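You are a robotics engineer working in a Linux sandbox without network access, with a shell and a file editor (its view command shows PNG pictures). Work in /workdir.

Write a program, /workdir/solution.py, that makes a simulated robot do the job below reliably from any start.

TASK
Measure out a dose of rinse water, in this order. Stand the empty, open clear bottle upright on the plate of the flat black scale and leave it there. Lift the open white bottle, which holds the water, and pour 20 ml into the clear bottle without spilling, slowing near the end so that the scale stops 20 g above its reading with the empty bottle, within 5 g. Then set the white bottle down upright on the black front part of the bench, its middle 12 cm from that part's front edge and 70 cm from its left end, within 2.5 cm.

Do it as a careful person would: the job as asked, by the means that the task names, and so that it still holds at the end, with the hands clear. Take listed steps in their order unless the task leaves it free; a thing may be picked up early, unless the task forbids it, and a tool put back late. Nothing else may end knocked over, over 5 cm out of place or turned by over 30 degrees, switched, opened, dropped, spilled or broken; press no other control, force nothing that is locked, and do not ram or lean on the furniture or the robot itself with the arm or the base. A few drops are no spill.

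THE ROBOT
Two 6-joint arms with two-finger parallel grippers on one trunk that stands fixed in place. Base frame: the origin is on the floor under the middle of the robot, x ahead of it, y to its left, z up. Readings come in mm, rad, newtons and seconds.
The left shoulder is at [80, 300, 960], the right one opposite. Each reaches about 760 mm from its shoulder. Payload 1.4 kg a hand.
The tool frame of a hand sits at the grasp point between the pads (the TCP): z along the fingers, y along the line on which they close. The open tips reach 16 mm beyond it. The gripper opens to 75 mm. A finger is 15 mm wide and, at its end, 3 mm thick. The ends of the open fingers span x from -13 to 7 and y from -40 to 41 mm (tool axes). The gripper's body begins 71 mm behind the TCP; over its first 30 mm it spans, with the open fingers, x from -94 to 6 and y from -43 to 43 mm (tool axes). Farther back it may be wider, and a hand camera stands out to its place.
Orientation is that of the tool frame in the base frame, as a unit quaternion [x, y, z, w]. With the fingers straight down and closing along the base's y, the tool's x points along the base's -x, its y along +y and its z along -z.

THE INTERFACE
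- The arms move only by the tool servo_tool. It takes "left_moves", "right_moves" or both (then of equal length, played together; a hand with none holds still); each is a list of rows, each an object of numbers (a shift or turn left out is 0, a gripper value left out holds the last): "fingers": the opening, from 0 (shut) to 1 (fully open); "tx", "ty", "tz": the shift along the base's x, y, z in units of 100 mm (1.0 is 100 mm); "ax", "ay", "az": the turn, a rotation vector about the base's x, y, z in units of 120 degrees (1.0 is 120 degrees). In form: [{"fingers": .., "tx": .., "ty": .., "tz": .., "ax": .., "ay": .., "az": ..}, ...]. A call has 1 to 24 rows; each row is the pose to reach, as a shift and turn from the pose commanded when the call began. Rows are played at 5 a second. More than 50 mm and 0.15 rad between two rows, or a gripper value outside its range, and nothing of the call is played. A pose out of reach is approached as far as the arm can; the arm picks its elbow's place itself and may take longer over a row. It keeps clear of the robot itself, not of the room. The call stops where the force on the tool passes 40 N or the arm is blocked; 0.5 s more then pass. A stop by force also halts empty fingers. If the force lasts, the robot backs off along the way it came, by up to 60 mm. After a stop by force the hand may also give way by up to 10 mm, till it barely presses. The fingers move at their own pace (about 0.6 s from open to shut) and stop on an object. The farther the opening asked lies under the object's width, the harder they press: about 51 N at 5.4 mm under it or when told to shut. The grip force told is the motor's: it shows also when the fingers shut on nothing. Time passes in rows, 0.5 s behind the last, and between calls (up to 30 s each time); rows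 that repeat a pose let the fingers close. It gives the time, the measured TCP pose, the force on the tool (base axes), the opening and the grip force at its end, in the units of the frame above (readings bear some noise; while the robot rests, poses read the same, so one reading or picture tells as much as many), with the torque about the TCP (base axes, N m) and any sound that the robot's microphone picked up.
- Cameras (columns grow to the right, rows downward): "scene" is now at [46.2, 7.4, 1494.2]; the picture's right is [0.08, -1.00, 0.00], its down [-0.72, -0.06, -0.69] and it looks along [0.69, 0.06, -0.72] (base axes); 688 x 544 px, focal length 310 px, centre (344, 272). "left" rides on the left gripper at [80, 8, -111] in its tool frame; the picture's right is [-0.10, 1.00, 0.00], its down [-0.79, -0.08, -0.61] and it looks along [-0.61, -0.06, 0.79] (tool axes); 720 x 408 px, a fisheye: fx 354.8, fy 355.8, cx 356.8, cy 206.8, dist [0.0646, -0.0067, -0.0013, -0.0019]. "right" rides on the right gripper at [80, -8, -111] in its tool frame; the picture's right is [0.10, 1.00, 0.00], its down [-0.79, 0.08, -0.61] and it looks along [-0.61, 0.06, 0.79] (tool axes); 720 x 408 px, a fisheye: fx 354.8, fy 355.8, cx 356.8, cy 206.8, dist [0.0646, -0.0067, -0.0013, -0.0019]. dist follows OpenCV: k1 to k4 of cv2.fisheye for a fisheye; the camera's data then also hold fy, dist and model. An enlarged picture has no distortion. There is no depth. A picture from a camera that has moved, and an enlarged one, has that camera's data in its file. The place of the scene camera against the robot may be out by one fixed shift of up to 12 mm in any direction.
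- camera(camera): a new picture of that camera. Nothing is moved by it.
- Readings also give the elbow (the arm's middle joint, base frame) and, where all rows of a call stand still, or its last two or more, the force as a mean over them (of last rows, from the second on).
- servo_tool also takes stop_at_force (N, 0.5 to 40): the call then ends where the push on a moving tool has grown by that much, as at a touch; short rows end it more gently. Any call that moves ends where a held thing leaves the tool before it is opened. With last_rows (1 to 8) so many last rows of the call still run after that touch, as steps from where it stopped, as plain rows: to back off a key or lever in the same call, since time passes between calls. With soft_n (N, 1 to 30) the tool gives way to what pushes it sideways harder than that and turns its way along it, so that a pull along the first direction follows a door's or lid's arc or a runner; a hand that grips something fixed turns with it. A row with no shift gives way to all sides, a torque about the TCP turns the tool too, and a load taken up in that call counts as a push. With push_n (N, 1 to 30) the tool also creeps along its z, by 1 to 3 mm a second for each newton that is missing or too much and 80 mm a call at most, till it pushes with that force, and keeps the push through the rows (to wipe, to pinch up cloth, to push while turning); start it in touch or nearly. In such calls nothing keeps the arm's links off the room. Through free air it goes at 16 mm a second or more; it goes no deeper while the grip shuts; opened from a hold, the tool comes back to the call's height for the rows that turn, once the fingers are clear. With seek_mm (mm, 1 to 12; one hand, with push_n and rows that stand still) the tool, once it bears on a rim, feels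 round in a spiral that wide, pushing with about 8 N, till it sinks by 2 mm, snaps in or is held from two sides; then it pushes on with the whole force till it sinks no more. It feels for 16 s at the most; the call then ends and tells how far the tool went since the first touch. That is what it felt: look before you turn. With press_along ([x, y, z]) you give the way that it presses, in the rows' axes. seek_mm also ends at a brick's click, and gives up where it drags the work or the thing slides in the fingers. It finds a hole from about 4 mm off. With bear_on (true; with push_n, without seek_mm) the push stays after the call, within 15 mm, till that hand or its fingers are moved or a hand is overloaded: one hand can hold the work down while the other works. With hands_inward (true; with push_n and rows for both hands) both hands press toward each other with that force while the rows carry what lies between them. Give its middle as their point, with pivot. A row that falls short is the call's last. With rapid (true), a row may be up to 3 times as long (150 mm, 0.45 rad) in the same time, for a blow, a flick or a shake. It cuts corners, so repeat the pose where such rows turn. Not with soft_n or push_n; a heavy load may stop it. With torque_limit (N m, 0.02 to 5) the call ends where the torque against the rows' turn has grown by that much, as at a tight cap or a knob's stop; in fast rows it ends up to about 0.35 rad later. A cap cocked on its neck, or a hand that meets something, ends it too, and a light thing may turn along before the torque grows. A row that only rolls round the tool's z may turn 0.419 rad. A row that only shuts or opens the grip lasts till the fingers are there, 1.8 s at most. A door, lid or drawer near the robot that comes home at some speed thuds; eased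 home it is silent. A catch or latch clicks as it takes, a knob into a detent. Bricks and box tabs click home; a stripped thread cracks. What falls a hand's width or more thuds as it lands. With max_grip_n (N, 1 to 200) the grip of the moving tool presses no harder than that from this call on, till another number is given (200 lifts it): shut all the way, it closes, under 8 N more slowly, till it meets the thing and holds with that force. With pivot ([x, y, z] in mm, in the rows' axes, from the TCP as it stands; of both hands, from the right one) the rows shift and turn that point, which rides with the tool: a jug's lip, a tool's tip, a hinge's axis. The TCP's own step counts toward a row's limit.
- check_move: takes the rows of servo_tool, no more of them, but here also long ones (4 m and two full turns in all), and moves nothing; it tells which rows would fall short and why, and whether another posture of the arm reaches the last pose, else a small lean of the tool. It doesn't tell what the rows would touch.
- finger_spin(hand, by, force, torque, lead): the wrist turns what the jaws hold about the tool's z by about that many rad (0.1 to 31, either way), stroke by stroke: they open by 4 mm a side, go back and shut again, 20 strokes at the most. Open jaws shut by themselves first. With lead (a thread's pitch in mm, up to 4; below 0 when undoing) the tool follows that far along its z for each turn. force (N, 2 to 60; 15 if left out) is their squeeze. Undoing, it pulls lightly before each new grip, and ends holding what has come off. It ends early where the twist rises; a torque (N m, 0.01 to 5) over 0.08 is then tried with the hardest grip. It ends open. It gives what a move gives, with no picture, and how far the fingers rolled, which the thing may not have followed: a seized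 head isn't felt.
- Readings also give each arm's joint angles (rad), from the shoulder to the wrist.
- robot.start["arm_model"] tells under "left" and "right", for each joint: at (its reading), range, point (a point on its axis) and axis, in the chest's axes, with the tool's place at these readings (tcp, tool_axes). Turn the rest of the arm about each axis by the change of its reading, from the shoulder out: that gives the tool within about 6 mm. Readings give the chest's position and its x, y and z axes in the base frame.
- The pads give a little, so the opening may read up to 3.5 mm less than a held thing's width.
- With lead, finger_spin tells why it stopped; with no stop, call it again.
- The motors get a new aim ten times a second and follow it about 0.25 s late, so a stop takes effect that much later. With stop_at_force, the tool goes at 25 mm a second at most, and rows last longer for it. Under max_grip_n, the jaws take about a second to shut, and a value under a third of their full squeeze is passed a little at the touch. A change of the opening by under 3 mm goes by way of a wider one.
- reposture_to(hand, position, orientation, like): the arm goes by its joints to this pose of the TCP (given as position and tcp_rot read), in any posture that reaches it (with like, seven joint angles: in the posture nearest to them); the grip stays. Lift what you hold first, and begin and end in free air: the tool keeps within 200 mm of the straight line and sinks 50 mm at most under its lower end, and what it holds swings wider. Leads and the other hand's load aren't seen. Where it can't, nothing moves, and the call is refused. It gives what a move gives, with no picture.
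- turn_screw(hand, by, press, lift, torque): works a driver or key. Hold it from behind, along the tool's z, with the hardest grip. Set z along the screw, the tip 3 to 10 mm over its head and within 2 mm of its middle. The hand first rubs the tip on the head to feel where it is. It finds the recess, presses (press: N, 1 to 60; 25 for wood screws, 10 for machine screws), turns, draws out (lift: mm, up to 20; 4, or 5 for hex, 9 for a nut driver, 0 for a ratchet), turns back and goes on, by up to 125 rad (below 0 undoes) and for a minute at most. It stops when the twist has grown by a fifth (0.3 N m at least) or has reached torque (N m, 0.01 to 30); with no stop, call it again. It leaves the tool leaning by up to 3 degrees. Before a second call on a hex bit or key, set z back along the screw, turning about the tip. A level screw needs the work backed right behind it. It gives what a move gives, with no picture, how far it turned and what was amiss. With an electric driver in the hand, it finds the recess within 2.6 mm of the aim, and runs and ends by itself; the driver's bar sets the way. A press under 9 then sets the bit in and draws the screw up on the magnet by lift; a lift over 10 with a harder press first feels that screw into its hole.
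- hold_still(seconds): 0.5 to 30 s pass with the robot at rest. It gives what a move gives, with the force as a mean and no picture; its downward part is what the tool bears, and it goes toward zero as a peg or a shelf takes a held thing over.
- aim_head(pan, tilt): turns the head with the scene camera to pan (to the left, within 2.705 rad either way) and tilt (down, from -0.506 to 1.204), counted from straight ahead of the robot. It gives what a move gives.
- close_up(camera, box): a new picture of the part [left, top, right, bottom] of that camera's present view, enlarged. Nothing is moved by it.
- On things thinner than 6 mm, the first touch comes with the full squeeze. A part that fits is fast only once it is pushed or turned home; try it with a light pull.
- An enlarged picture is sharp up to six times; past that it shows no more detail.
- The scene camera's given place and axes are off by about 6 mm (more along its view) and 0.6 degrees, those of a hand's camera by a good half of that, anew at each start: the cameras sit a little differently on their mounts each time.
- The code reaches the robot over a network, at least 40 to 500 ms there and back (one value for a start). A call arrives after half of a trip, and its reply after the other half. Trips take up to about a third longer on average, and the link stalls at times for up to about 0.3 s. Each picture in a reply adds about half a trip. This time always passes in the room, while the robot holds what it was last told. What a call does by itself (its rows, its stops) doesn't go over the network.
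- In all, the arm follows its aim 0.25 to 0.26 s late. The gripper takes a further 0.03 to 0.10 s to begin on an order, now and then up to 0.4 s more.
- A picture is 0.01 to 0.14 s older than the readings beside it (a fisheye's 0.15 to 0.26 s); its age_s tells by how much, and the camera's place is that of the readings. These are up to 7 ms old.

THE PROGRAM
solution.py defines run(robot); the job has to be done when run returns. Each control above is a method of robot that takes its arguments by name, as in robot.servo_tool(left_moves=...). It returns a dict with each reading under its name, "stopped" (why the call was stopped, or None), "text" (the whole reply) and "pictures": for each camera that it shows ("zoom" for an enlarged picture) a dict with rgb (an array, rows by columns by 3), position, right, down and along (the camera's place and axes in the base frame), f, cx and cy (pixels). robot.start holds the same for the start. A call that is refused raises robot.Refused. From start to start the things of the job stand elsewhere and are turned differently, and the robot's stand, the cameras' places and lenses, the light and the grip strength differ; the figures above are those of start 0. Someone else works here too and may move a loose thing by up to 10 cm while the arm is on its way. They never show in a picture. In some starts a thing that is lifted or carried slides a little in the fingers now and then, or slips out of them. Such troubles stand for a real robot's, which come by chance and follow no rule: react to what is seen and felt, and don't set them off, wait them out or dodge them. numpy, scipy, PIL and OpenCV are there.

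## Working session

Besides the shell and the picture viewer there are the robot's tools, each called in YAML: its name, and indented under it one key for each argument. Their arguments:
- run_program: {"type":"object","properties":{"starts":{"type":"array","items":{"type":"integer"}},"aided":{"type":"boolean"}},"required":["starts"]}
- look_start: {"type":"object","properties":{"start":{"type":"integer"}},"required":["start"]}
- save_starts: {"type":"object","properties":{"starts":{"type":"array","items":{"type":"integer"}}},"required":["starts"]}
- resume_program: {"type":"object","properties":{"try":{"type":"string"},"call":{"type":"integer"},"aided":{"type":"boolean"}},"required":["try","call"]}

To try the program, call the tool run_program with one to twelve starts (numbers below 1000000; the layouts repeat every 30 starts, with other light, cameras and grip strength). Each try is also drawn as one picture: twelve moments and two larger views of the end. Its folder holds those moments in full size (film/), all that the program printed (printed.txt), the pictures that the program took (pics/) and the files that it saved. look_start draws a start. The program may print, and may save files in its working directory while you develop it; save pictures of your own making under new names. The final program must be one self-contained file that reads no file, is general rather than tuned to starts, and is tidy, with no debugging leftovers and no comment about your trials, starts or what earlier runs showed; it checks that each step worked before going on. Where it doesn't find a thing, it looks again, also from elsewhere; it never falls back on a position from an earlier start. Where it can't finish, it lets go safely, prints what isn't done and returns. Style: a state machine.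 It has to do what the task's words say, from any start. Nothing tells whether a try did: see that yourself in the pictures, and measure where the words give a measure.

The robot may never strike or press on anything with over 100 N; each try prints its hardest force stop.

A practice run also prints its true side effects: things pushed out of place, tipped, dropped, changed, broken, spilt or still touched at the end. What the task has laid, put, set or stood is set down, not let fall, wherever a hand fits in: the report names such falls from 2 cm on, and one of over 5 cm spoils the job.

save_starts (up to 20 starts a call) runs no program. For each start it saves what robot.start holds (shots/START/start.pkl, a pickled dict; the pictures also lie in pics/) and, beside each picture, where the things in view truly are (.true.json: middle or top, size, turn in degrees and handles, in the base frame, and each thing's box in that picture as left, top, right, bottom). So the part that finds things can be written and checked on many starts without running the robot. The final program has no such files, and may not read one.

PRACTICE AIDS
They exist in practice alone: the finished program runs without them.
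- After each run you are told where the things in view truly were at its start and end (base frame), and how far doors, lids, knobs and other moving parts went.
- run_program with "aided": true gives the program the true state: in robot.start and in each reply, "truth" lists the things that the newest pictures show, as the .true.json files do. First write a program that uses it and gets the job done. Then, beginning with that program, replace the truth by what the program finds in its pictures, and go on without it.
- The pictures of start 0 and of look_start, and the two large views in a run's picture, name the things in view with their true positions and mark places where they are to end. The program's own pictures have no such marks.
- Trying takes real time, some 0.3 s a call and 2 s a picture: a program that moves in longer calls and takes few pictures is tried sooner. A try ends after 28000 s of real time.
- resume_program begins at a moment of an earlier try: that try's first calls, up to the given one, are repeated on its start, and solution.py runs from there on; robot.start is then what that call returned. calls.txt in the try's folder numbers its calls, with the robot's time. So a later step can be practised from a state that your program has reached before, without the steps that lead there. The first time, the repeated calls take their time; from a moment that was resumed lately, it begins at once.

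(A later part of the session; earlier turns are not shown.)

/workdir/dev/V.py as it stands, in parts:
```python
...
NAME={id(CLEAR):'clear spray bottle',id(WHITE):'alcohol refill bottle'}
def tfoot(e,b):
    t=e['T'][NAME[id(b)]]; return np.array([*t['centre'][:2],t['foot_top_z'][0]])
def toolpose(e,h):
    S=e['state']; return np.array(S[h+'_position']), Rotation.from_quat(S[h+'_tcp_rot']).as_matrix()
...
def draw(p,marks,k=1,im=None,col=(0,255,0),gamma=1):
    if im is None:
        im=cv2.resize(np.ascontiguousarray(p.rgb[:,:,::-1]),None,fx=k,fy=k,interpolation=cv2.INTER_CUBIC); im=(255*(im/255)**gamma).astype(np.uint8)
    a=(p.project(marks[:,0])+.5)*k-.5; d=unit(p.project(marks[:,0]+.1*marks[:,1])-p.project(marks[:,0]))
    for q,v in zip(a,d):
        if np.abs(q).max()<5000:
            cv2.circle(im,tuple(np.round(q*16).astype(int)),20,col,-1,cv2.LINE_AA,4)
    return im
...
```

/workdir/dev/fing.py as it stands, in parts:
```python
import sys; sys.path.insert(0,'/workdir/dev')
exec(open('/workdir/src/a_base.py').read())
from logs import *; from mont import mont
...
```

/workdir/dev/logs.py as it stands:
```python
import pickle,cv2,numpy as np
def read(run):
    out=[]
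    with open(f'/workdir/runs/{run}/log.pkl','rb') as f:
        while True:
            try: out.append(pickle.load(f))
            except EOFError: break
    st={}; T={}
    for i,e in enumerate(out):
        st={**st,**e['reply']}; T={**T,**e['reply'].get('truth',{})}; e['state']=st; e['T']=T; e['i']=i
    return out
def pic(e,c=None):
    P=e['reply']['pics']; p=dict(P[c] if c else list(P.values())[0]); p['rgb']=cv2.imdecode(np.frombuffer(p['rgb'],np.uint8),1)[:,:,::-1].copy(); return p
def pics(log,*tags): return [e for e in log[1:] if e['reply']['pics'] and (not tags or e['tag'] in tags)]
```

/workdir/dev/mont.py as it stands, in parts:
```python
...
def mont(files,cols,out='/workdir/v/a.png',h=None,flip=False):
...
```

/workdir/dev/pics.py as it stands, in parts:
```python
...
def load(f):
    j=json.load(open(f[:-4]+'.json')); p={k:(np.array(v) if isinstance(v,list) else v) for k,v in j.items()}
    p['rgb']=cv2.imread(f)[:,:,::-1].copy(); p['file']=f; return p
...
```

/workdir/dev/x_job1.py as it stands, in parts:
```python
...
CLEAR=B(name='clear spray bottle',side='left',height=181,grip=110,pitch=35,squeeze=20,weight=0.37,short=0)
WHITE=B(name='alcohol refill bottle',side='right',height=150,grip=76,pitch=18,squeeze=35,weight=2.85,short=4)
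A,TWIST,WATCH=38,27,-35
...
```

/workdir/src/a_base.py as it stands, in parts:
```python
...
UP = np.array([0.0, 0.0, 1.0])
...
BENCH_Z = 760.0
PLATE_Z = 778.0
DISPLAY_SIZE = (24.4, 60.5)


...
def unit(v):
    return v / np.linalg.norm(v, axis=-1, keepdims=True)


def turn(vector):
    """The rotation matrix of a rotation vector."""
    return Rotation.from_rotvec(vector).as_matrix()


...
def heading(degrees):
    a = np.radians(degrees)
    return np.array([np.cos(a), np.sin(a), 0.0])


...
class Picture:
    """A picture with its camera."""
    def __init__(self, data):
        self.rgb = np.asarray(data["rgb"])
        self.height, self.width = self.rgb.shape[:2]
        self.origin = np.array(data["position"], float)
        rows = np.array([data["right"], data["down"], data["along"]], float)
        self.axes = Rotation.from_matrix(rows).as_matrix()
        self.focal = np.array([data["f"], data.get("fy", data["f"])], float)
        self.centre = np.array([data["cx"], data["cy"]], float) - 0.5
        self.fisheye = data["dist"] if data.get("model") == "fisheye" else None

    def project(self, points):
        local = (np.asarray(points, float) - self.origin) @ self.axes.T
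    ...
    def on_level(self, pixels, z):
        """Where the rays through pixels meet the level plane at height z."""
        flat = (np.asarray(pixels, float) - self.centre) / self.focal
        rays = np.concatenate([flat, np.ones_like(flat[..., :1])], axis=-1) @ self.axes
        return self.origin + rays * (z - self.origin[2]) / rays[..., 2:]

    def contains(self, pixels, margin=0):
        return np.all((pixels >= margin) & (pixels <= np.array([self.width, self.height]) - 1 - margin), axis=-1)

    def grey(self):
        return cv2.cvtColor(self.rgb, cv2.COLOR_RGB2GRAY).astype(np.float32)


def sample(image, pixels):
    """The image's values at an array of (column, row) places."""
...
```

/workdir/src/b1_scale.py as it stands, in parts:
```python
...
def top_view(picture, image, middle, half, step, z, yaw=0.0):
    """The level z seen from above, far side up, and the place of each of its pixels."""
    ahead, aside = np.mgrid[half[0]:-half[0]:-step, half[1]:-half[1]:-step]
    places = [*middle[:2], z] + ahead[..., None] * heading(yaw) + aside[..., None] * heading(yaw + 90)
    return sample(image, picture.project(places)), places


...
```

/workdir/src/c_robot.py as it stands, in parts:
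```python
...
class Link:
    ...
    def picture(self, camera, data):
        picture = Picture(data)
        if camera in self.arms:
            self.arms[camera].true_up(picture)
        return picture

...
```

```bash
cd /workdir; python - <<'EOF'
s=open('src/a_base.py').read()
s=s.replace('''        self.fisheye = data["dist"] if data.get("model") == "fisheye" else None
''','''        self.fisheye = data["dist"] if data.get("model") == "fisheye" else None
        self.seen = np.ones((self.height, self.width), np.float32)
''')
s=s.replace('''    def grey(self):''','''    def hide(self, corners, margin):
        """Leave what lies within a polygon, and so many mm round it, out of all fitting."""
        border = np.linspace(corners, np.roll(corners, -1, axis=0), 6, axis=1).reshape(-1, 3)
        polygon = np.clip(self.project(border), -8000, 8000).astype(np.int32)
        cv2.fillPoly(self.seen, [polygon], 0)
        cv2.polylines(self.seen, [polygon], True, 0, max(1, int(2 * margin * self.pixels_per_mm(border))))

    def pixels_per_mm(self, points):
        return self.focal[0] / np.linalg.norm(points - self.origin, axis=-1).mean()

    def grey(self):''')
open('src/a_base.py','w').write(s)
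EOF
cat > src/b2_fit.py <<'EOF'


# ---------------------------------------------------------------- fitting outlines
#
# An outline is an array of marks. Each mark is a point on an edge and the direction across
# that edge toward its brighter side. A freedom is a way in which the outline may lie off its
# expected place: a shift and a turn about the camera, each as large as is usual.

def edge_image(picture, blur):
    """The slope of the brightness, measured against the slopes nearby; nought where nothing is seen."""
    seen = picture.seen
    smooth = cv2.GaussianBlur(picture.rgb[..., 1] * seen, None, blur) / (cv2.GaussianBlur(seen, None, blur) + 1e-4)
    slope = np.dstack([cv2.Sobel(smooth, -1, 1, 0), cv2.Sobel(smooth, -1, 0, 1)]) * (seen * blur / 8)[..., None]
    nearby = cv2.GaussianBlur((slope ** 2).sum(axis=2), None, 1.5 * blur)
    return np.pad((slope / np.sqrt(nearby + 4.0)[..., None])[1:-1, 1:-1], ((1, 1), (1, 1), (0, 0)))


def fit_outline(picture, outline, freedoms, coarse, fine):
    """The turn and shift that lay an outline best on the picture's edges, and how well (about 0 to 1).

    outline(eye) gives the marks as seen from eye. Many guesses are bred side by side while the
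    picture's blur goes down from coarse to fine, both in mm at the outline."""
    random = np.random.default_rng(0)
    freedoms, eye = np.array(freedoms), picture.origin
    size = len(freedoms)

    def motions(guesses):
        twists = guesses @ freedoms
        rotations = turn(twists[:, 3:])
        return rotations, eye + np.einsum("nij,nj->ni", rotations, twists[:, :3] - eye)

    def pixels(guesses, points):
        rotations, shifts = motions(guesses)
        return picture.project(points @ rotations.transpose(0, 2, 1) + shifts[:, None])

    def agreement(guesses):
        return np.maximum(np.einsum("nmk,mk->nm", sample(edges, pixels(guesses, points)), across), -0.3)

    def best_of(broods):
        flat = broods.reshape(-1, size)
        merits = (agreement(flat).mean(axis=1) - 0.008 * (flat ** 2).sum(axis=1)).reshape(broods.shape[:2])
        return broods[np.arange(len(broods)), merits.argmax(axis=1)][np.argsort(-merits.max(axis=1))]

    guesses = np.zeros((1, size))
    for stage, blur in enumerate(np.geomspace(coarse, fine, 5)):
        (rotation,), (shift,) = motions(guesses[:1])
        marks = outline(rotation.T @ (eye - shift))[::3 if stage == 0 else 1]
        points, at = marks[:, 0], pixels(guesses[:1], marks[:, 0])[0]
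        across = unit(pixels(guesses[:1], points + 0.1 * marks[:, 1])[0] - at)
        blur = max(0.8, blur * picture.pixels_per_mm(points @ rotation.T + shift))
        edges = edge_image(picture, blur)
        effect = ((pixels(guesses[0] + 0.01 * np.eye(size), points) - at) * across).sum(axis=2) / (0.01 * blur)
        stride = np.linalg.cholesky(np.linalg.inv(effect @ effect.T / len(points) + np.eye(size))).T
        if stage == 0:
            guesses = best_of(random.uniform(-2.2, 2.2, (60, int(np.clip(2 / np.linalg.det(stride), 10, 400)), size)))
        guesses = guesses[:(60, 24, 10, 4, 2)[stage]]
        for scatter in (0.8, 0.5, 0.3) if stage < 4 else np.geomspace(0.6, 0.05, 8):
            steps = random.normal(0, scatter, (len(guesses), size * (4 + 3 * stage), size)) @ stride
            steps[:, 0] = 0
            guesses = best_of(guesses[:, None] + steps)
    (rotation,), (shift,) = motions(guesses[:1])
    at = pixels(guesses[:1], points)[0]
    in_view = (picture.contains(at) * sample(picture.seen, at)).sum()
    return rotation, shift, float(agreement(guesses[:1]).sum() / max(in_view, 0.3 * len(points)))


def slide(shift):
    return np.concatenate([shift, np.zeros(3)])


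def swing(picture, axis, degrees, pivot):
    rotation = axis * np.radians(degrees)
    return np.concatenate([np.cross(rotation, picture.origin - pivot), rotation])


def line_marks(start, end, brighter, count):
    points = np.linspace(start, end, 2 * count + 1)[1::2]
    return np.stack([points, np.broadcast_to(brighter, points.shape)], axis=1)


def around(radius, height, angle):
    return np.column_stack(np.broadcast_arrays(radius * np.cos(angle), radius * np.sin(angle), height))


class Shape:
    """A round thing: its profile as (radius, height) and its bright rings as (inner, outer, height)."""

    def __init__(self, profile, rings, spacing=3.0):
        self.profile, self.rings, self.spacing = np.array(profile, float), rings, spacing
        self.height, self.radius = self.profile[-1, 1], self.profile[:, 0].max()

    def outline(self, foot, up, eye):
        """The marks of the thing's edges, seen from eye."""
        level = (eye - foot) @ up
        toward = eye - foot - level * up
        distance = np.linalg.norm(toward)

        def spread(low, high, length):
            return np.linspace(low, high, 2 * int(round(length / self.spacing)) + 1)[1::2]

        def grazing(radius, height, lean):
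            return np.arccos(np.clip((radius + np.tan(lean) * (height - level)) / distance, -1, 1))

        def arc(radius, height, angle, brighter):
            points = around(radius, height, angle)
            across = unit(np.cross(points - (distance, 0, level), around(1, 0, angle + np.pi / 2)))
            return np.stack([points, across * np.sign((across * brighter).sum(axis=1, keepdims=True))], axis=1)

        steps = np.diff(self.profile, axis=0)
        leans = [-1.57, *np.arctan2(-steps[:, 0], steps[:, 1]), 1.57]
        marks = []
        for corner, step, lean in zip(self.profile, steps, leans[1:]):
            radius, height = spread(corner, corner + step, np.linalg.norm(step)).T
            angle = grazing(radius, height, lean)
            side = np.stack([around(radius, height, angle), -around(np.cos(lean), np.sin(lean), angle)], axis=1)
            marks.append(side[np.abs(np.cos(angle)) < 0.95])
        for (radius, height), below, above in zip(self.profile, leans, leans[1:]):
            first, last = grazing(radius, height, below), grazing(radius, height, max(above, below))
            angle, lean = spread(first, last, radius * abs(last - first)), (below + above) / 2
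            marks.append(arc(radius, height, angle, -around(np.cos(lean), np.sin(lean), angle)))
        for inner, outer, height in self.rings:
            for radius, sign in ((inner, 1), (outer, -1)):
                angle = spread(0, np.pi, 0.6 * np.pi * radius)
                marks.append(arc(radius, height, angle, around(sign, 0, angle)))
        marks = np.concatenate(marks)
        marks = np.concatenate([marks, marks * [1, -1, 1]]) @ [toward / distance, np.cross(up, toward / distance), up]
        marks[:, 0] += foot
        return marks

    def fit(self, picture, foot, up, freedoms, coarse, fine):
        """The foot and the axis that fit the picture best, and how well."""
        rotation, shift, quality = fit_outline(picture, lambda eye: self.outline(foot, up, eye), freedoms, coarse, fine)
        return rotation @ foot + shift, rotation @ up, quality
EOF
cat > src/b3_see.py <<'EOF'


# ---------------------------------------------------------------- seeing the things

CLEAR_BOTTLE = Shape([(30.2, 0.4), (33.2, 4.7), (33.2, 138.8), (31.5, 147.6), (25.5, 155.4), (12.3, 162.3), (12.3, 179.8)],
                     [(19.4, 24, 2.5), (29.1, 32.7, 4.8)])
WHITE_BOTTLE = Shape([(31.5, 0), (34.3, 3), (34.3, 104), (28.1, 121.6), (12.5, 133.8), (12.5, 150)], [])
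WHITE_MOUTH = Shape([(0, 0)], [(11.4, 12.5, 0)], spacing=0.7)

# An open finger's outline as the hand's camera sees it, and the gripper's body, in tool axes.
FINGER = np.array([(-36, 37.5, -28.8), (-7.6, 37.5, 13), (6, 37.5, 16), (6, 41, 16), (6, 45, -6), (6, 62, -48), (6, 62, -59)])
GRIPPER_BODY = np.array([(6, -62, -59), (6, 62, -59), (6, 62, -110), (6, -62, -110)])


def across_floor(picture, foot, near_far, sideways):
    """The freedoms of a round thing on a level: toward the camera, and round it."""
    reach = (foot - picture.origin) * [1, 1, 0]
    return [slide(near_far * unit(reach)), swing(picture, UP, np.degrees(sideways / np.linalg.norm(reach)), picture.origin)]


def leaning(picture, degrees, pivot):
    return [swing(picture, axis, degrees, pivot) for axis in np.eye(3)[:2]]


def find_bench(picture):
    """The goal on the black front part of the bench, measured from its front edge and left end, or None."""
    middle, left, ahead = np.array([400.0, 0.0, BENCH_Z]), heading(90), heading(0)
    corner, other = middle + BENCH_LENGTH / 2 * left, middle - BENCH_LENGTH / 2 * left
    marks = np.concatenate([line_marks(corner, other, -ahead, 90), line_marks(corner, corner + 260 * ahead, left, 45),
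                            line_marks(other, other + 260 * ahead, -left, 45)])
    freedoms = [slide(70 * ahead), slide(90 * left), slide(8 * UP), swing(picture, UP, 3, middle), *leaning(picture, 0.6, picture.origin)]
    rotation, shift, quality = fit_outline(picture, lambda eye: marks, freedoms, 12, 2)
    goal = rotation @ (corner + GOAL_FROM_FRONT * ahead - GOAL_FROM_LEFT * left) + shift
    return picture.on_level(picture.project(goal), BENCH_Z), quality


def find_fingers(picture, place, axes):
    """How far the open fingers appear off their place in a picture of their camera, or None."""
    marks = []
    for side in (1, -1):
        corners = place + FINGER * [1, side, 1] @ axes.T
        for start, end in zip(corners, corners[1:]):
            outward = side * unit(np.cross(start - picture.origin, end - start))
            marks.append(line_marks(start, end, outward, int(np.linalg.norm(end - start) / 2.2)))
    _, shift, quality = fit_outline(picture, lambda eye: np.concatenate(marks), [slide(4 * a) for a in axes.T], 2, 0.3)
    return shift, quality


def hide_gripper(picture, place, axes, opening):
    finger = np.vstack([FINGER, (-52, 37.5, -52)]) - (0, (OPEN_WIDTH - opening) / 2, 0)
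    for part in (finger, finger * [1, -1, 1], GRIPPER_BODY):
        picture.hide(place + part @ axes.T, 1.0)
EOF
python - <<'EOF'
s=open('/workdir/src/a_base.py').read()
s=s.replace('''DISPLAY_SIZE = (24.4, 60.5)
''','''BENCH_LENGTH = 1200.0
DISPLAY_SIZE = (24.4, 60.5)
OPEN_WIDTH = 75.0

# What the task asks for.
DOSE = 20.0
GOAL_FROM_FRONT = 120.0
GOAL_FROM_LEFT = 700.0
''')
open('/workdir/src/a_base.py','w').write(s)
s=open('/workdir/dev/V.py').read()
s=s.replace("NAME={","CLEAR,WHITE=CLEAR_BOTTLE,WHITE_BOTTLE\nNAME={")
open('/workdir/dev/V.py','w').write(s)
EOF
cat > dev/g1.py <<'EOF'
from V import *
for s in (1,8,3):
    L=read(f'010_start{s}')
    for e in pics(L,'survey','end'):
        p=Picture(pic(e)); t0=time.time(); g,q=find_bench(p); T=np.array(e['T']['repair bench']['top'])+[-330,-100,0]
        print(s,e['tag'],'goal err',g-T,round(q,2),round(time.time()-t0,1))
    for tag,b,mid in (('survey left',CLEAR,(580,200)),('survey right',WHITE,(580,-160))):
        e=pics(L,tag)[0]; p=Picture(pic(e)); f=np.array([*mid,760.]); t0=time.time()
        F,U,q=b.fit(p,f,UP,across_floor(p,f,100,130),4,1); print('   ',tag,F-tfoot(e,b),round(q,2),round(time.time()-t0,1))
for n in range(30):
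    st=pickle.load(open(f'/workdir/shots/{n}/start.pkl','rb')); p=Picture(st['pictures']['scene'])
    T={t['name']:t for t in json.load(open(f'/workdir/shots/{n}/pics/000_scene.true.json'))['things']}
    g,q=find_bench(p); out=[n,g-np.array(T['repair bench']['top'])-[-330,-100,0],round(q,2)]
    for b,mid in ((WHITE,(580,-160)),(CLEAR,(580,200))):
        f=np.array([*mid,760.]); F,U,q=b.fit(p,f,UP,across_floor(p,f,100,130),4,1); out+=[(F-T[NAME[id(b)]]['centre'])[:2],round(q,2)]
    print(*out)
EOF
python dev/g1.py
```

```text
1 survey goal err [14.7  7.1  0. ] 1.06 0.3
1 end goal err [14.8  8.9  0. ] 1.06 0.3
    survey left [14.  15.7  0. ] 0.67 0.8
    survey right [16.1  4.8  0. ] 0.76 0.4
8 survey goal err [18.5 -9.4  0. ] 1.11 0.4
8 end goal err [18.5 -7.3  0. ] 1.11 0.3
    survey left [13.9 -2.3  0. ] 0.66 0.5
    survey right [19.  -6.9  0. ] 0.8 0.4
3 survey goal err [-2.1 -4.8  0. ] 0.97 0.3
3 end goal err [-3.   1.7  0. ] 0.97 0.3
    survey left [ -3.8 -11.1   0. ] 0.74 0.6
    survey right [ -1.1 -10.5   0. ] 0.86 0.4
0 [-9.  21.2  0. ] 0.99 [-9.8 15.5] 0.84 [-5.6 17.8] 0.61
1 [ 8.8 28.4  0. ] 0.96 [16.1  4.3] 0.86 [14.1 15.6] 0.68
2 [5.2 0.8 0. ] 1.23 [ 12.4 -12. ] 0.8 [11.8 -4. ] 0.53
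3 [ 0.5 26.   0. ] 0.69 [  0.5 -10.4] 0.81 [ -4.  -11.2] 0.46
4 [ 14.4 -15.6   0. ] 1.06 [ 16.8 -15.6] 0.73 [ 161.4 -255.5] 0.38
5 [13.  16.2  0. ] 0.76 [14.7 -9.9] 0.93 [ 8.8 -6.1] 0.72
6 [11.6 19.7  0. ] 1.1 [19.2 -7.4] 0.8 [15.6  3.9] 0.7
7 [  0.2 -16.8   0. ] 1.02 [  0.7 -12.6] 0.78 [ -2.2 -12.5] 0.49
8 [ 17.8 -10.5   0. ] 0.95 [21.1 -8.5] 0.81 [  67.1 -415.2] 0.45
9 [-1.8 28.   0. ] 1.22 [-0.4 10.4] 0.92 [ 1.7 12.4] 0.71
10 [ -1.1 -15.    0. ] 0.92 [-0.1 -9.2] 0.91 [-5.1 -7.2] 0.61
11 [16.5 -7.5  0. ] 0.98 [18.9 -9.2] 0.79 [20.1 -5.8] 0.49
12 [ 10.5 -10.7   0. ] 1.04 [11.4 -5.4] 0.96 [ 4.3 -5.4] 0.59
13 [13.3  6.   0. ] 0.94 [14.6 -3.3] 0.83 [ 132.7 -227.9] 0.44
14 [5.9 4.6 0. ] 0.88 [5.4 2.4] 0.85 [3.9 6.5] 0.65
15 [ 7.  18.9  0. ] 0.92 [14.1  0.6] 0.8 [13.4  8.7] 0.49
16 [5.6 3.  0. ] 1.26 [ 8.  -7.8] 0.84 [13.9 -3.9] 0.66
17 [2.4 5.7 0. ] 0.95 [ 5.8 -0.8] 0.81 [ 132.5 -201.5] 0.37
18 [1.4 3.5 0. ] 0.98 [1.1 2.8] 0.76 [-1.6  1.8] 0.55
19 [12.1 13.1  0. ] 1.13 [15.3 -0.7] 0.9 [14.   4.3] 0.61
20 [3.7 4.2 0. ] 0.97 [0.5 1.5] 0.81 [0.7 1. ] 0.6
21 [23.4  5.1  0. ] 0.98 [27.8 -2.7] 0.73 [26.8  5.4] 0.43
22 [ -3.5 -10.7   0. ] 1.18 [-7.3  4.8] 0.77 [-7.2 -4.9] 0.56
23 [14.8 -0.5  0. ] 1.06 [17.5 -4.3] 0.87 [ 68.1 -57.6] 0.44
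24 [ 8.8 -1.1  0. ] 0.81 [10.2  1. ] 0.72 [ 8.9 -0.7] 0.37
25 [-2.2 17.2  0. ] 1.04 [-1.3 12.2] 0.71 [  18.  -370.8] 0.5
26 [ 16.9 -15.   -0. ] 0.99 [ 17.3 -17. ] 0.82 [11.2 -9.7] 0.59
27 [ 0.3 49.4  0. ] 0.68 [ 4.6 -0.4] 0.9 [5.7 6.1] 0.73
28 [-14.4  22.4   0. ] 0.95 [-7.9 -7. ] 0.75 [-6.3  3.1] 0.63
29 [ 1.6 12.2  0. ] 0.98 [1.6 7.7] 0.76 [-0.1  9.2] 0.48
```

```bash
cd /workdir; cat > dev/g2.py <<'EOF'
from V import *
ims=[]
def tv(p,T,k=1.):
    v,pl=top_view(p,p.rgb,[T[0]-330,T[1]],(200,720),k,760.); v=(255*(v[:,:,::-1]/255)**.7).astype(np.uint8).copy()
    for y in(-600,600): v[::6,int((720-y)/k)]=(0,255,0)
    v[int(320/k),::6]=(0,255,0); return v
for s in (1,8,3):
    L=read(f'010_start{s}'); e=pics(L,'survey')[0]; ims.append(tv(Picture(pic(e)),e['T']['repair bench']['top']))
for n in (27,):
    st=pickle.load(open(f'/workdir/shots/{n}/start.pkl','rb')); p=Picture(st['pictures']['scene'])
    T={t['name']:t for t in json.load(open(f'/workdir/shots/{n}/pics/000_scene.true.json'))['things']}; ims.append(tv(p,T['repair bench']['top']))
mont(ims,1)
EOF
python dev/g2.py
```

```text
(no output)
```

View /workdir/v/a.png

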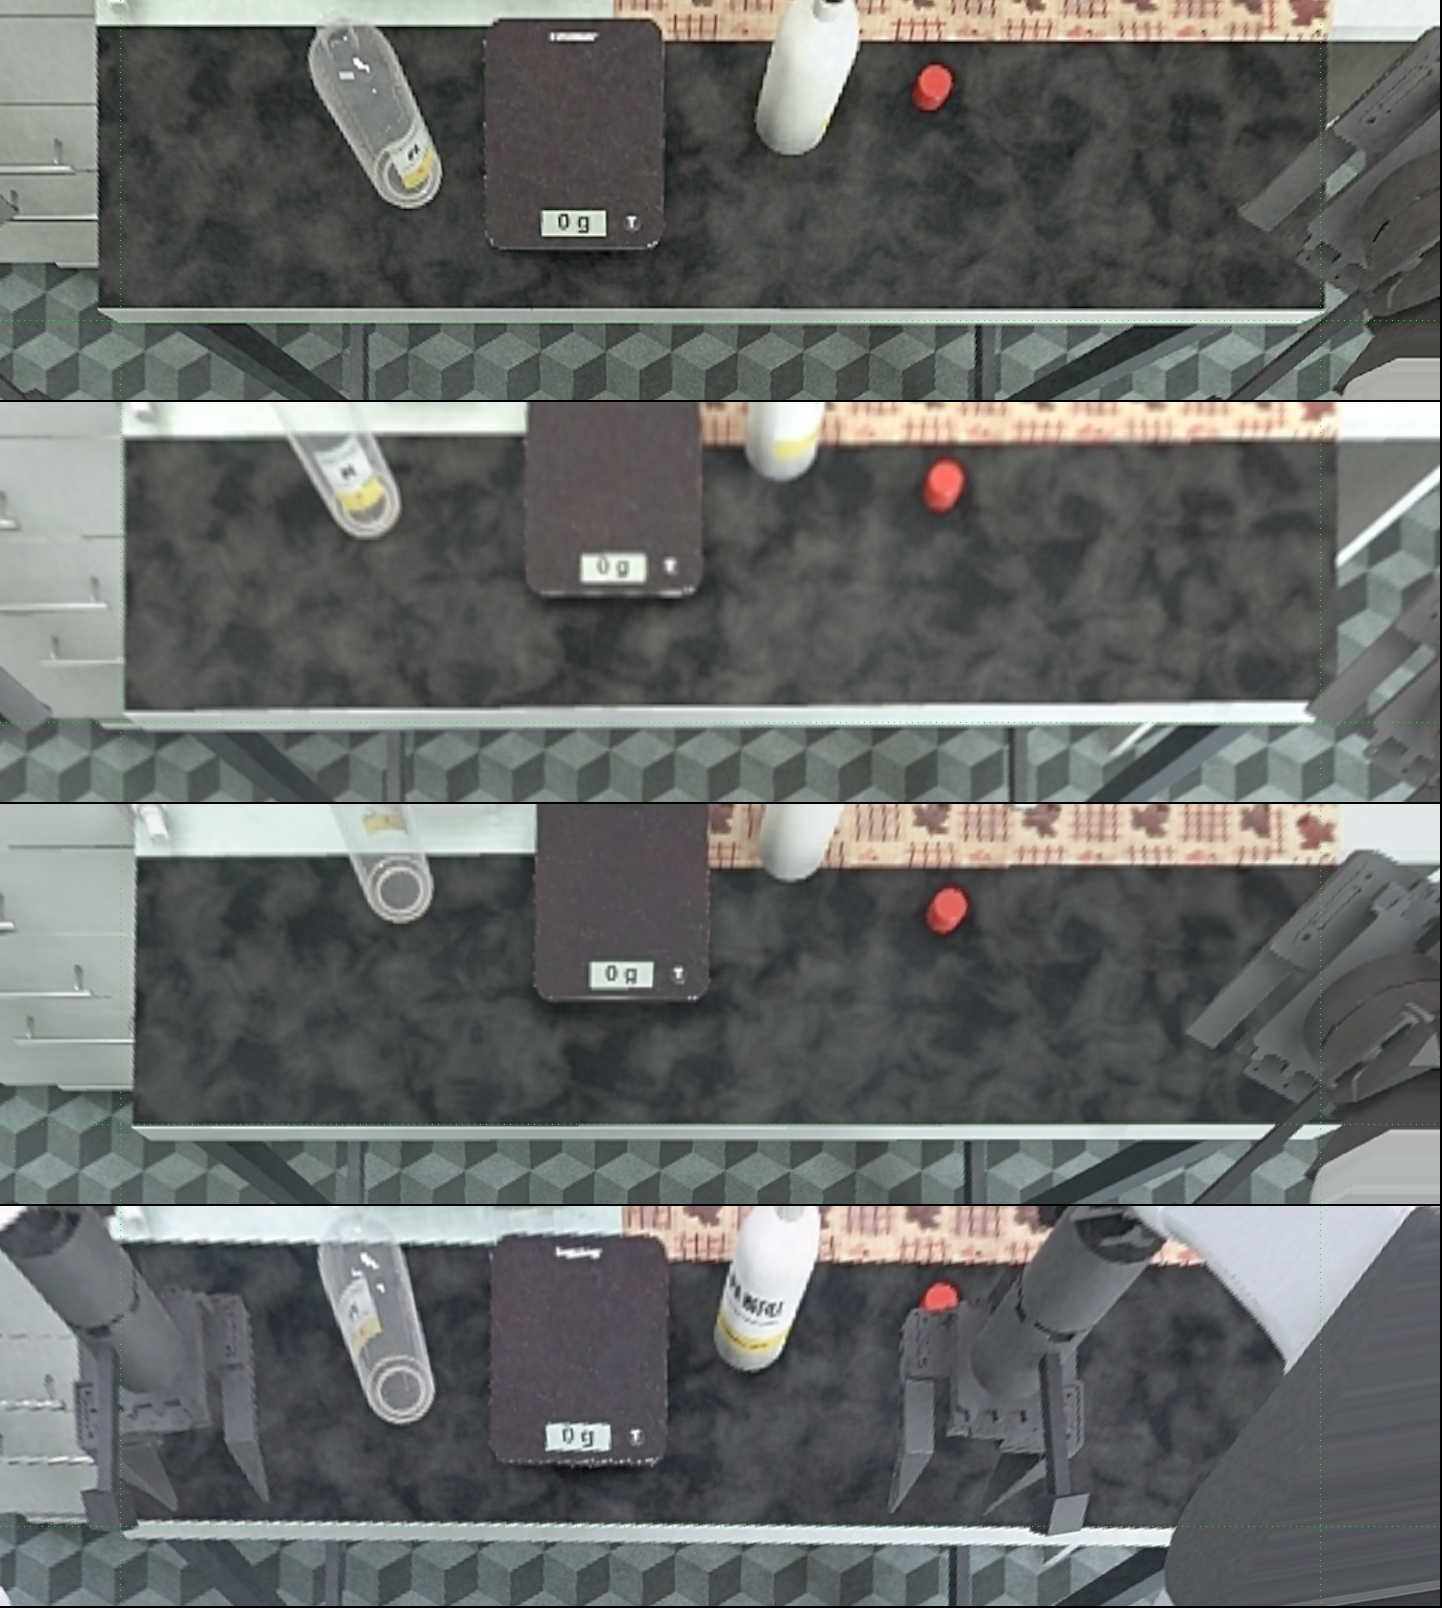

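```bash
cd /workdir; cat > dev/g3.py <<'EOF'
from V import *
rng=np.random.default_rng(1); ims=[]
for s in map(int,sys.argv[1:]):
    L=read(f'010_start{s}'); slip={}; skew={}
    for e in pics(L,'far','s120','s55','s0'):
        h=e['args']['camera']; b=CLEAR if h=='left' else WHITE; P,Q=toolpose(e,h); p=Picture(pic(e))
        if e['tag']=='far':
            sh,q=find_fingers(p,P,Q); slip[h]=-Q.T@sh; skew[h]=np.eye(3); print(s,h,'slip',slip[h],round(q,2))
        Rr=Q@skew[h]@Q.T; p.origin=P+Rr@(p.origin+Q@slip[h]-P); p.axes=p.axes@Rr.T; A=Q@skew[h]
        hide_gripper(p,P,A,75); T=tfoot(e,b); out=[]
        first=e['tag']=='far'
        for k in range(4):
            f=(T+[*rng.uniform(-22,22,2),0]) if first else last+rng.normal(0,2,3)
            t0=time.time(); fr=across_floor(p,f,*((18,22) if first else (8,8)))+[slide(4*UP)]+leaning(p,4 if first else 1.5,P)
            F,U,q=b.fit(p,f,UP,fr,3,.5); dt=time.time()-t0
            c=turn(np.cross(U,UP)); F2=P+c@(F-P); out.append(f'{F2-T} {np.degrees(U[:2])} {q:.2f}')
        last=F2; skew[h]=skew[h]@A.T@c@A
        f=T+70*heading(rng.uniform(0,360)); q0=b.fit(p,f,UP,fr,3,.5)[2]
        print('  ',e['tag'],' | '.join(out),f'wrong {q0:.2f} {dt:.1f}s')
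        im=draw(p,b.outline(F,U,p.origin),1); im[p.seen==0]//=3; im[p.seen==0,0]=90; ims.append(im[:,150:570])
mont(ims[:16],4,out=f'/workdir/v/a{sys.argv[1]}.png')
EOF
(python dev/g3.py 1 3 > /tmp/a.txt & python dev/g3.py 8 > /tmp/b.txt; wait); cat /tmp/a.txt /tmp/b.txt
```

```text
1 left slip [ 0.7 10.6 -2.6] 0.2
   far [-2.1 11.5 11.5] [-6.4  1.9] 0.92 | [-2.1 11.5 11.6] [-6.3  1.9] 0.92 | [-1.7 11.3 11.8] [-6.3  1.8] 0.92 | [-1.7 11.3 11.9] [-6.2  1.8] 0.92 wrong 0.20 0.7s
   s120 [-2.  11.7 17. ] [0.2 0.3] 0.89 | [-1.9 11.7 17. ] [0.2 0.2] 0.89 | [-1.9 11.7 16.8] [0.2 0.2] 0.89 | [-2.  11.7 17.1] [0.3 0.2] 0.90 wrong 0.18 0.6s
   s55 [-1.5  9.  17.6] [ 0.4 -0.1] 0.95 | [-1.5  9.  17.7] [ 0.5 -0.1] 0.95 | [-1.5  9.1 18. ] [ 0.6 -0.1] 0.95 | [-1.6  9.  18.2] [ 0.7 -0.2] 0.96 wrong 0.28 0.6s
   s0 [-3.8  8.8 18. ] [0.3 0.2] 1.01 | [-4.3  9.1 18.8] [0.6 0.1] 1.02 | [-4.2  9.1 18.9] [0.7 0.1] 1.02 | [-4.3  9.1 18.9] [0.7 0. ] 1.02 wrong 0.23 0.7s
1 right slip [ 0.3 -4.6  6. ] 0.18
   far [ 7.7 -0.3  1.2] [-0.3 -2.6] 0.98 | [ 7.4 -0.4  0.6] [-0.5 -2.7] 0.98 | [ 7.3 -0.4  0.7] [-0.5 -2.7] 0.98 | [ 7.1 -0.5  0.3] [-0.6 -2.7] 0.98 wrong 0.92 0.3s
   s120 [ 7.2 -1.2  3.9] [0.2 0.1] 1.00 | [ 7.4 -1.2  3.5] [0.  0.1] 1.00 | [ 7.2 -1.2  4. ] [0.2 0.2] 1.00 | [ 7.4 -1.2  3.5] [0.  0.1] 1.00 wrong 0.19 0.3s
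   s55 [ 7.2 -3.4  3.5] [0.1 0.1] 1.11 | [ 7.1 -3.4  3.7] [0.2 0.2] 1.11 | [ 7.1 -3.4  3.7] [0.2 0.2] 1.11 | [ 7.2 -3.4  3.5] [0.1 0.1] 1.11 wrong 0.23 0.4s
   s0 [ 6.3 -1.8  4.4] [-0.2 -0.1] 0.81 | [11.   2.   5.9] [-0.2  0.9] 0.51 | [12.5  3.   4.8] [-1.4  1.8] 0.54 | [11.   1.9  5.9] [-0.4  0.6] 0.55 wrong 0.58 0.5s
3 left slip [-1.5 -3.2 -3. ] 0.19
   far [-7.3 -7.6  3.5] [-1.4  1.4] 0.76 | [-7.  -7.6  3.5] [-1.4  1.4] 0.76 | [-7.4 -7.5  3.3] [-1.5  1.5] 0.76 | [-7.4 -7.5  3.4] [-1.5  1.5] 0.76 wrong 0.46 0.7s
   s120 [-6.8 -7.1  3.3] [ 0.2 -0.1] 0.76 | [-6.8 -7.1  3.5] [ 0.3 -0.2] 0.76 | [-6.7 -7.1  4.2] [ 0.5 -0.2] 0.77 | [-6.9 -7.1  3.6] [ 0.3 -0.1] 0.76 wrong 0.20 0.8s
   s55 [-5.2 -5.8  5.2] [-0.1  0. ] 0.88 | [-5.4 -5.7  5. ] [-0.1  0.1] 0.88 | [-5.4 -5.7  4.7] [-0.3  0.1] 0.88 | [-5.4 -5.7  4.7] [-0.4  0.1] 0.88 wrong 0.23 0.6s
   s0 [13.6 -7.5  7.5] [-1.1 -0. ] 0.34 | [24.  -7.8  4.4] [-0.3 -0.3] 0.36 | [-5.3 -6.7  3.3] [ 0.2 -0.2] 0.43 | [-5.8 -6.8  4.1] [-0.4 -0.3] 0.44 wrong 0.24 0.6s
3 right slip [-2.8 12.4  1.9] 0.2
   far [ 2.5 16.   1.9] [-7.3 -3.7] 0.93 | [ 2.6 16.1  2. ] [-7.2 -3.7] 0.93 | [ 2.4 16.   2. ] [-7.2 -3.7] 0.93 | [ 2.3 16.   2.2] [-7.2 -3.7] 0.93 wrong 0.69 0.4s
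   s120 [-6.7 14.1  8.1] [ 1.4 -1. ] 0.90 | [-5.9 14.2  5.7] [ 0.3 -1.1] 0.88 | [-6.4 14.2  6.8] [ 0.9 -1.1] 0.89 | [-6.6 14.2  7.5] [ 1.2 -1. ] 0.90 wrong 0.29 0.4s
   s55 [-7.2 16.   8.5] [-1.9  0.3] 0.99 | [-7.3 15.9  8.7] [-1.7  0.3] 0.99 | [-7.2 15.9  8.5] [-1.9  0.3] 0.99 | [-7.2 15.9  8.3] [-2.1  0.3] 0.99 wrong 0.64 0.4s
   s0 [-8.  15.1 15.1] [ 0.3 -2. ] 0.85 | [-8.9 15.1 15.5] [ 0.2 -2.1] 0.86 | [-7.5 15.  14.9] [ 0.4 -2. ] 0.84 | [-8.8 15.1 15.4] [ 0.1 -2. ] 0.86 wrong 0.65 0.4s
8 left slip [-1.4 -2.8  0.5] 0.17
   far [ 4.1 -5.5 -6.8] [3.4 0.7] 0.79 | [ 3.8 -5.5 -6.9] [3.3 0.7] 0.79 | [ 4.2 -5.6 -6.8] [3.4 0.7] 0.79 | [ 4.3 -5.6 -6.5] [3.5 0.7] 0.79 wrong 0.79 0.7s
   s120 [ 5.9 -4.3 -9.2] [-0.6  0.2] 0.88 | [ 5.6 -4.3 -9.6] [-0.7  0.2] 0.88 | [ 5.8 -4.3 -9.4] [-0.6  0.2] 0.88 | [ 5.7 -4.4 -9.3] [-0.6  0.2] 0.88 wrong 0.21 0.7s
   s55 [  5.5  -3.8 -12.4] [-1.1  0.1] 0.89 | [  5.8  -3.8 -11.8] [-0.8  0.1] 0.88 | [  7.3  -3.9 -10. ] [0.2 0.1] 0.85 | [ 7.4 -3.8 -9.8] [0.3 0.1] 0.85 wrong 0.27 0.7s
   s0 [ 6.5 -3.1 -9.8] [-0.4 -0.1] 0.78 | [ 6.4 -3.1 -9.6] [-0.2 -0. ] 0.78 | [ 6.5 -3.1 -9.7] [-0.2 -0.1] 0.78 | [ 6.5 -3.1 -9.5] [-0.2 -0.1] 0.78 wrong 0.23 0.6s
8 right slip [-0.5  7.1  0.1] 0.17
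   far [ 1.6 12.1 -0.4] [ 0.7 -3.3] 0.86 | [ 1.3 12.  -1.4] [ 0.4 -3.4] 0.85 | [ 1.3 12.  -1.3] [ 0.5 -3.4] 0.85 | [ 1.3 11.9 -1.5] [ 0.4 -3.5] 0.85 wrong 0.73 0.3s
   s120 [ 2.1 11.5 -0.4] [-0.3  0.1] 0.91 | [ 1.9 11.5 -0.9] [-0.5  0. ] 0.91 | [ 2.  11.5 -1. ] [-0.5  0. ] 0.91 | [ 2.1 11.5 -1.4] [-0.7 -0. ] 0.89 wrong 0.65 0.3s
   s55 [2.4 9.2 0.1] [-0.1 -0.1] 1.02 | [2.4 9.3 0.3] [ 0.1 -0.1] 1.02 | [2.5 9.3 0.2] [-0.1 -0.1] 1.02 | [2.4 9.2 0.3] [ 0.  -0.1] 1.02 wrong 0.35 0.3s
   s0 [ 2.2 10.4  8.2] [ 2.1 -0.6] 0.73 | [ 1.8 10.3  8.2] [ 1.7 -0.8] 0.74 | [ 2.2 10.4  8.3] [ 2.1 -0.6] 0.73 | [ 1.8 10.3  8.3] [ 1.6 -0.7] 0.73 wrong 0.49 0.4s
```

View /workdir/v/a8.png

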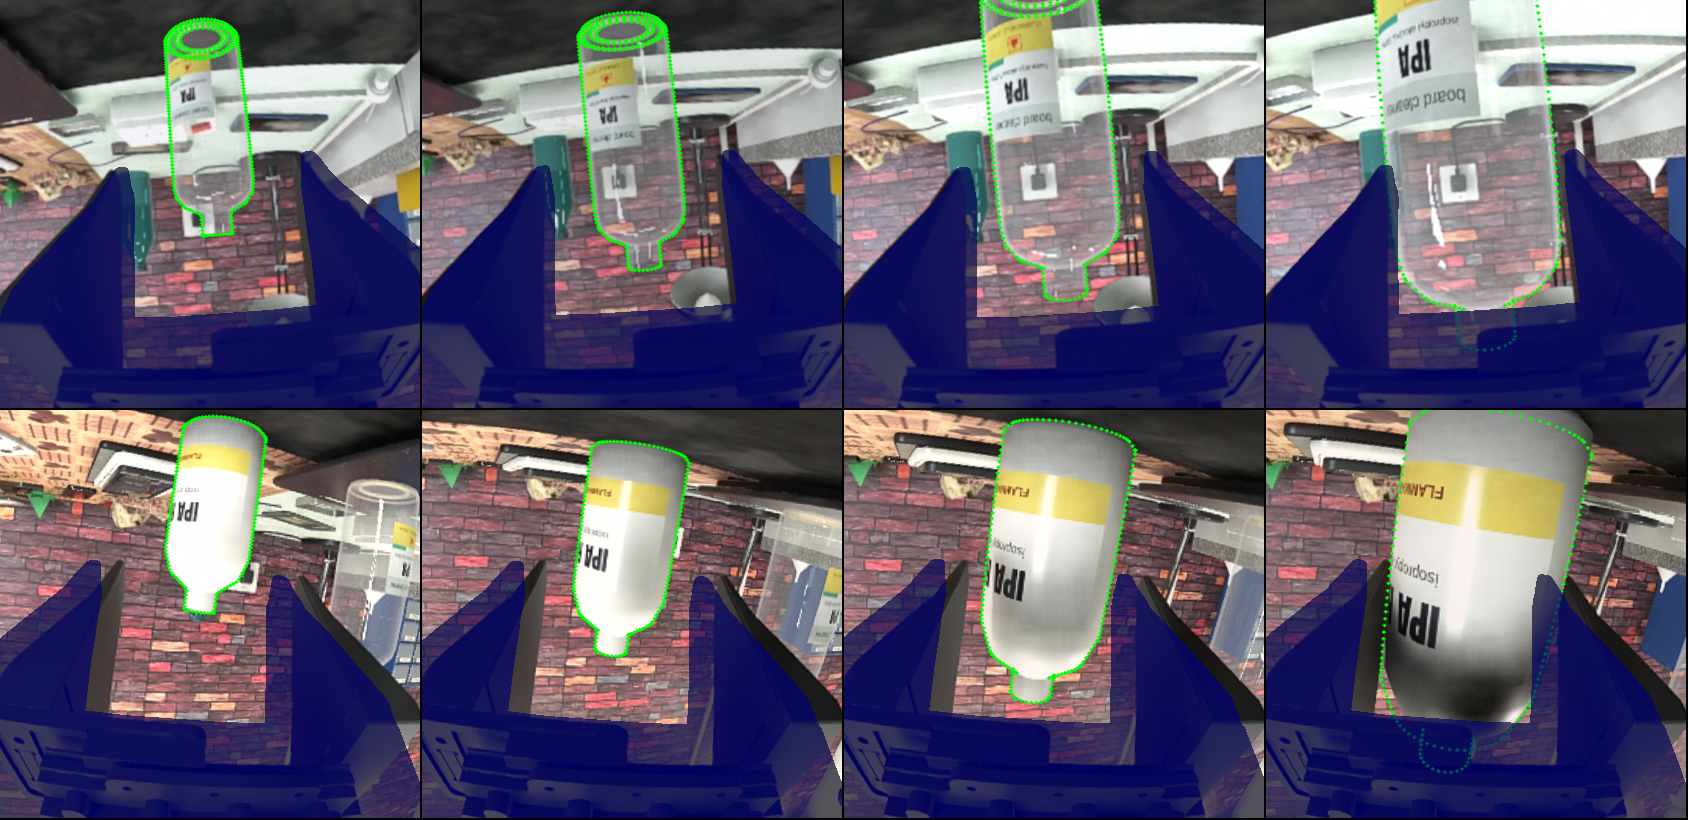

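```bash
cd /workdir; sed -i 's/np.cross(start - picture.origin, end - start)/np.cross(end - start, start - picture.origin)/' src/b3_see.py; sed -i 's/for k in range(4)/for k in range(2)/' dev/g3.py
(python dev/g3.py 3 1 > /tmp/a.txt & python dev/g3.py 8 > /tmp/b.txt; wait); cat /tmp/a.txt /tmp/b.txt; for s in 3 1 8; do grep -E "^ *[0-9.]+ +[0-9]+ (far|s120|s55|s0)" runs/010_start$s/printed.txt | cut -c1-75; done
```

```text
3 left slip [-2.8  2.6  0.9] 0.98
   far [-2.2 -2.7  2.2] [-1.3  1.4] 0.76 | [-2.8 -2.5  1.6] [-1.5  1.4] 0.76 wrong 0.76 0.6s
   s120 [-1.8 -2.1  3. ] [ 0.5 -0.2] 0.77 | [-1.9 -2.1  2.7] [ 0.4 -0.1] 0.77 wrong 0.16 0.6s
   s55 [-0.4 -0.8  3.8] [-0.3  0.1] 0.89 | [-0.4 -0.8  3.9] [-0.2  0.1] 0.89 wrong 0.26 0.7s
   s0 [-0.5 -1.9  2.6] [-0.5 -0.2] 0.53 | [-0.5 -1.9  2.7] [-0.4 -0.2] 0.53 wrong 0.25 0.6s
3 right slip [-4.  -4.5  5.2] 0.9
   far [ 8.6 -0.   1.5] [-7.3 -3.7] 0.93 | [9. 0. 2.] [-7.2 -3.7] 0.93 wrong 0.84 0.4s
   s120 [ 0.3 -1.9  7.1] [ 0.7 -1. ] 0.89 | [ 0.  -1.9  8.1] [ 1.1 -1. ] 0.90 wrong 0.41 0.4s
   s55 [-3.   0.1 11.4] [0.8 0.1] 0.95 | [-1.2 -0.1  9.1] [-1.6  0.2] 0.96 wrong 0.39 0.4s
   s0 [11.3  1.  11.1] [0.8 0.2] 0.60 | [11.3  1.  11.1] [0.7 0.2] 0.60 wrong 0.35 0.4s
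1 left slip [ 0.9 -2.1 -3.5] 0.91
   far [-5.7 -0.7 12. ] [-6.4  1.9] 0.92 | [-5.3 -0.8 12. ] [-6.3  1.9] 0.92 wrong 0.62 0.6s
   s120 [-5.5 -0.6 17.1] [0.3 0.1] 0.89 | [-5.6 -0.5 17.5] [0.4 0.1] 0.89 wrong 0.18 0.5s
   s55 [-5.5 -3.  18.4] [ 0.5 -0.1] 0.96 | [-5.5 -3.  18.5] [ 0.5 -0.1] 0.96 wrong 0.18 0.6s
   s0 [-7.7 -4.2 18.6] [ 0.4 -0.6] 0.99 | [-7.6 -4.2 18.6] [ 0.5 -0.6] 0.99 wrong 0.24 0.6s
1 right slip [2.7 0.7 1.5] 0.92
   far [1.2 3.3 1. ] [-0.3 -2.6] 0.98 | [1.3 3.4 1.4] [-0.2 -2.6] 0.98 wrong 0.98 0.3s
   s120 [0.6 2.3 4.3] [0.4 0.3] 1.01 | [0.8 2.4 3.7] [0.1 0.2] 1.01 wrong 0.31 0.3s
   s55 [0.7 0.3 2.9] [-0.  0.] 1.11 | [0.8 0.3 2.9] [-0.1  0. ] 1.11 wrong 0.46 0.3s
   s0 [36.  11.4 -1.3] [1.7 0. ] 0.57 | [35.2 10.6 -1.2] [ 1.1 -0.6] 0.56 wrong 0.47 0.4s
8 left slip [-0.8  1.9 -0.3] 0.92
   far [ 3.1 -0.7 -6.5] [3.4 0.8] 0.79 | [ 2.7 -0.8 -7. ] [3.3 0.7] 0.79 wrong 0.78 0.7s
   s120 [ 4.5  0.4 -9.5] [-0.5  0.2] 0.88 | [ 4.6  0.4 -9.5] [-0.5  0.2] 0.88 wrong 0.36 0.6s
   s55 [  4.6   0.9 -11.9] [-0.8  0. ] 0.88 | [  4.8   0.8 -11.6] [-0.6  0. ] 0.88 wrong 0.27 0.6s
   s0 [  4.7   1.5 -10.1] [-0.3 -0.1] 0.81 | [  4.7   1.4 -10.1] [-0.3 -0.2] 0.81 wrong 0.33 0.6s
8 right slip [ 0.1 -3.6 -3.7] 0.94
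   far [ 0.8  0.7 -0.3] [ 0.1 -3.6] 0.85 | [ 0.9  0.7 -0.1] [ 0.2 -3.5] 0.85 wrong 0.85 0.4s
   s120 [1.7 0.2 0.6] [-0.2  0.1] 0.91 | [1.8 0.2 1.2] [-0.   0.2] 0.91 wrong 0.45 0.3s
   s55 [ 2.  -2.1  1.9] [-0.2 -0.1] 1.02 | [ 2.  -2.1  1.9] [-0.2 -0.1] 1.02 wrong 0.30 0.4s
   s0 [17.8  2.9  6.7] [0.1 1.9] 0.54 | [17.8  3.   6.7] [-0.  2.] 0.54 wrong 0.23 0.4s
  13.5    18 far [425.6 224.  920.6] err [-3.6  2.  -4.4] rot [-0.1  0.4  0
  16.7    23 s120 [458.8 215.7 869.7] err [ 0.2 -0.1 -0.3] rot [ 0.1 -0.1 -
  20.1    28 s55 [522.3 203.6 869.3] err [ 0.1  1.2 -0.7] rot [-0.   0.5  0
  22.3    32 s0 [574.9 190.1 870.3] err [-1.1 -0.9  0.3] rot [-0.1  0.  -0.
  50.7    88 far [ 466.6 -226.6  885.3] err [-3.8 -1.6 -5.7] rot [-0.1  0.5
  54.9    95 s120 [ 500.3 -219.3  836.4] err [0.3 0.3 0.4] rot [ 0.1 -0.1  
  57.3    99 s55 [ 563.6 -207.9  835.6] err [-0.3 -0.  -0.4] rot [-0.1 -0.2
  59.5   104 s0 [ 614.3 -198.8  836. ] err [ 0.2 -0.1  0. ] rot [-0.2  0.1 
  13.1    19 far [322.5 240.8 921.8] err [-0.3  1.2 -3.2] rot [0.1 0.4 0.4]
  16.3    23 s120 [352.5 233.2 869.8] err [ 0.5  0.3 -0.2] rot [ 0.2 -0.  -
  18.7    27 s55 [415.8 217.4 871.1] err [ 0.4 -0.9  1.1] rot [-0.3 -0.5 -0
  21.9    33 s0 [469.3 205.  869.4] err [ 0.3 -1.  -0.6] rot [-0.   0.1  0.
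  47.8    87 far [ 375.1 -208.7  885.7] err [-2.9 -1.6 -5.3] rot [-0.2  0.7
  51.9    95 s120 [ 406.3 -198.1  835.2] err [-0.5  0.6 -0.8] rot [0.2 0.1 
  57.5   104 s55 [ 469.  -181.2  835.9] err [-0.2 -0.8 -0.1] rot [ 0.1 -0. 
  59.7   108 s0 [ 517.2 -166.5  835.2] err [-1.  -0.4 -0.8] rot [-0.2 -0.3 
  11.3    17 far [488.6 311.5 919.6] err [-3.5  0.4 -5.4] rot [-0.2  0.7  0
  15.7    24 s120 [522.2 311.3 869.1] err [ 0.2 -0.6 -0.9] rot [ 0.2  0.  -
  17.6    28 s55 [587.4 312.7 869.7] err [ 0.4 -0.9 -0.3] rot [-0.1  0.  -0
  19.2    31 s0 [641.8 314.6 868.6] err [-0.2 -0.4 -1.4] rot [-0.  0. -0.] 
  43.8    83 far [ 554.  -140.1  887.3] err [ 0.6 -0.6 -3.7] rot [ 0.   0.5
  45.5    87 s120 [ 581.3 -128.9  836.1] err [-0.6  1.3  0.1] rot [-0.3 -0.
  47.4    91 s55 [ 643.1 -110.9  835.5] err [-0.6 -0.9 -0.5] rot [-0.  -0.4
  49.1    95 s0 [692.2 -93.7 836.2] err [0.  0.5 0.2] rot [ 0.1 -0.1 -0.1] 
```

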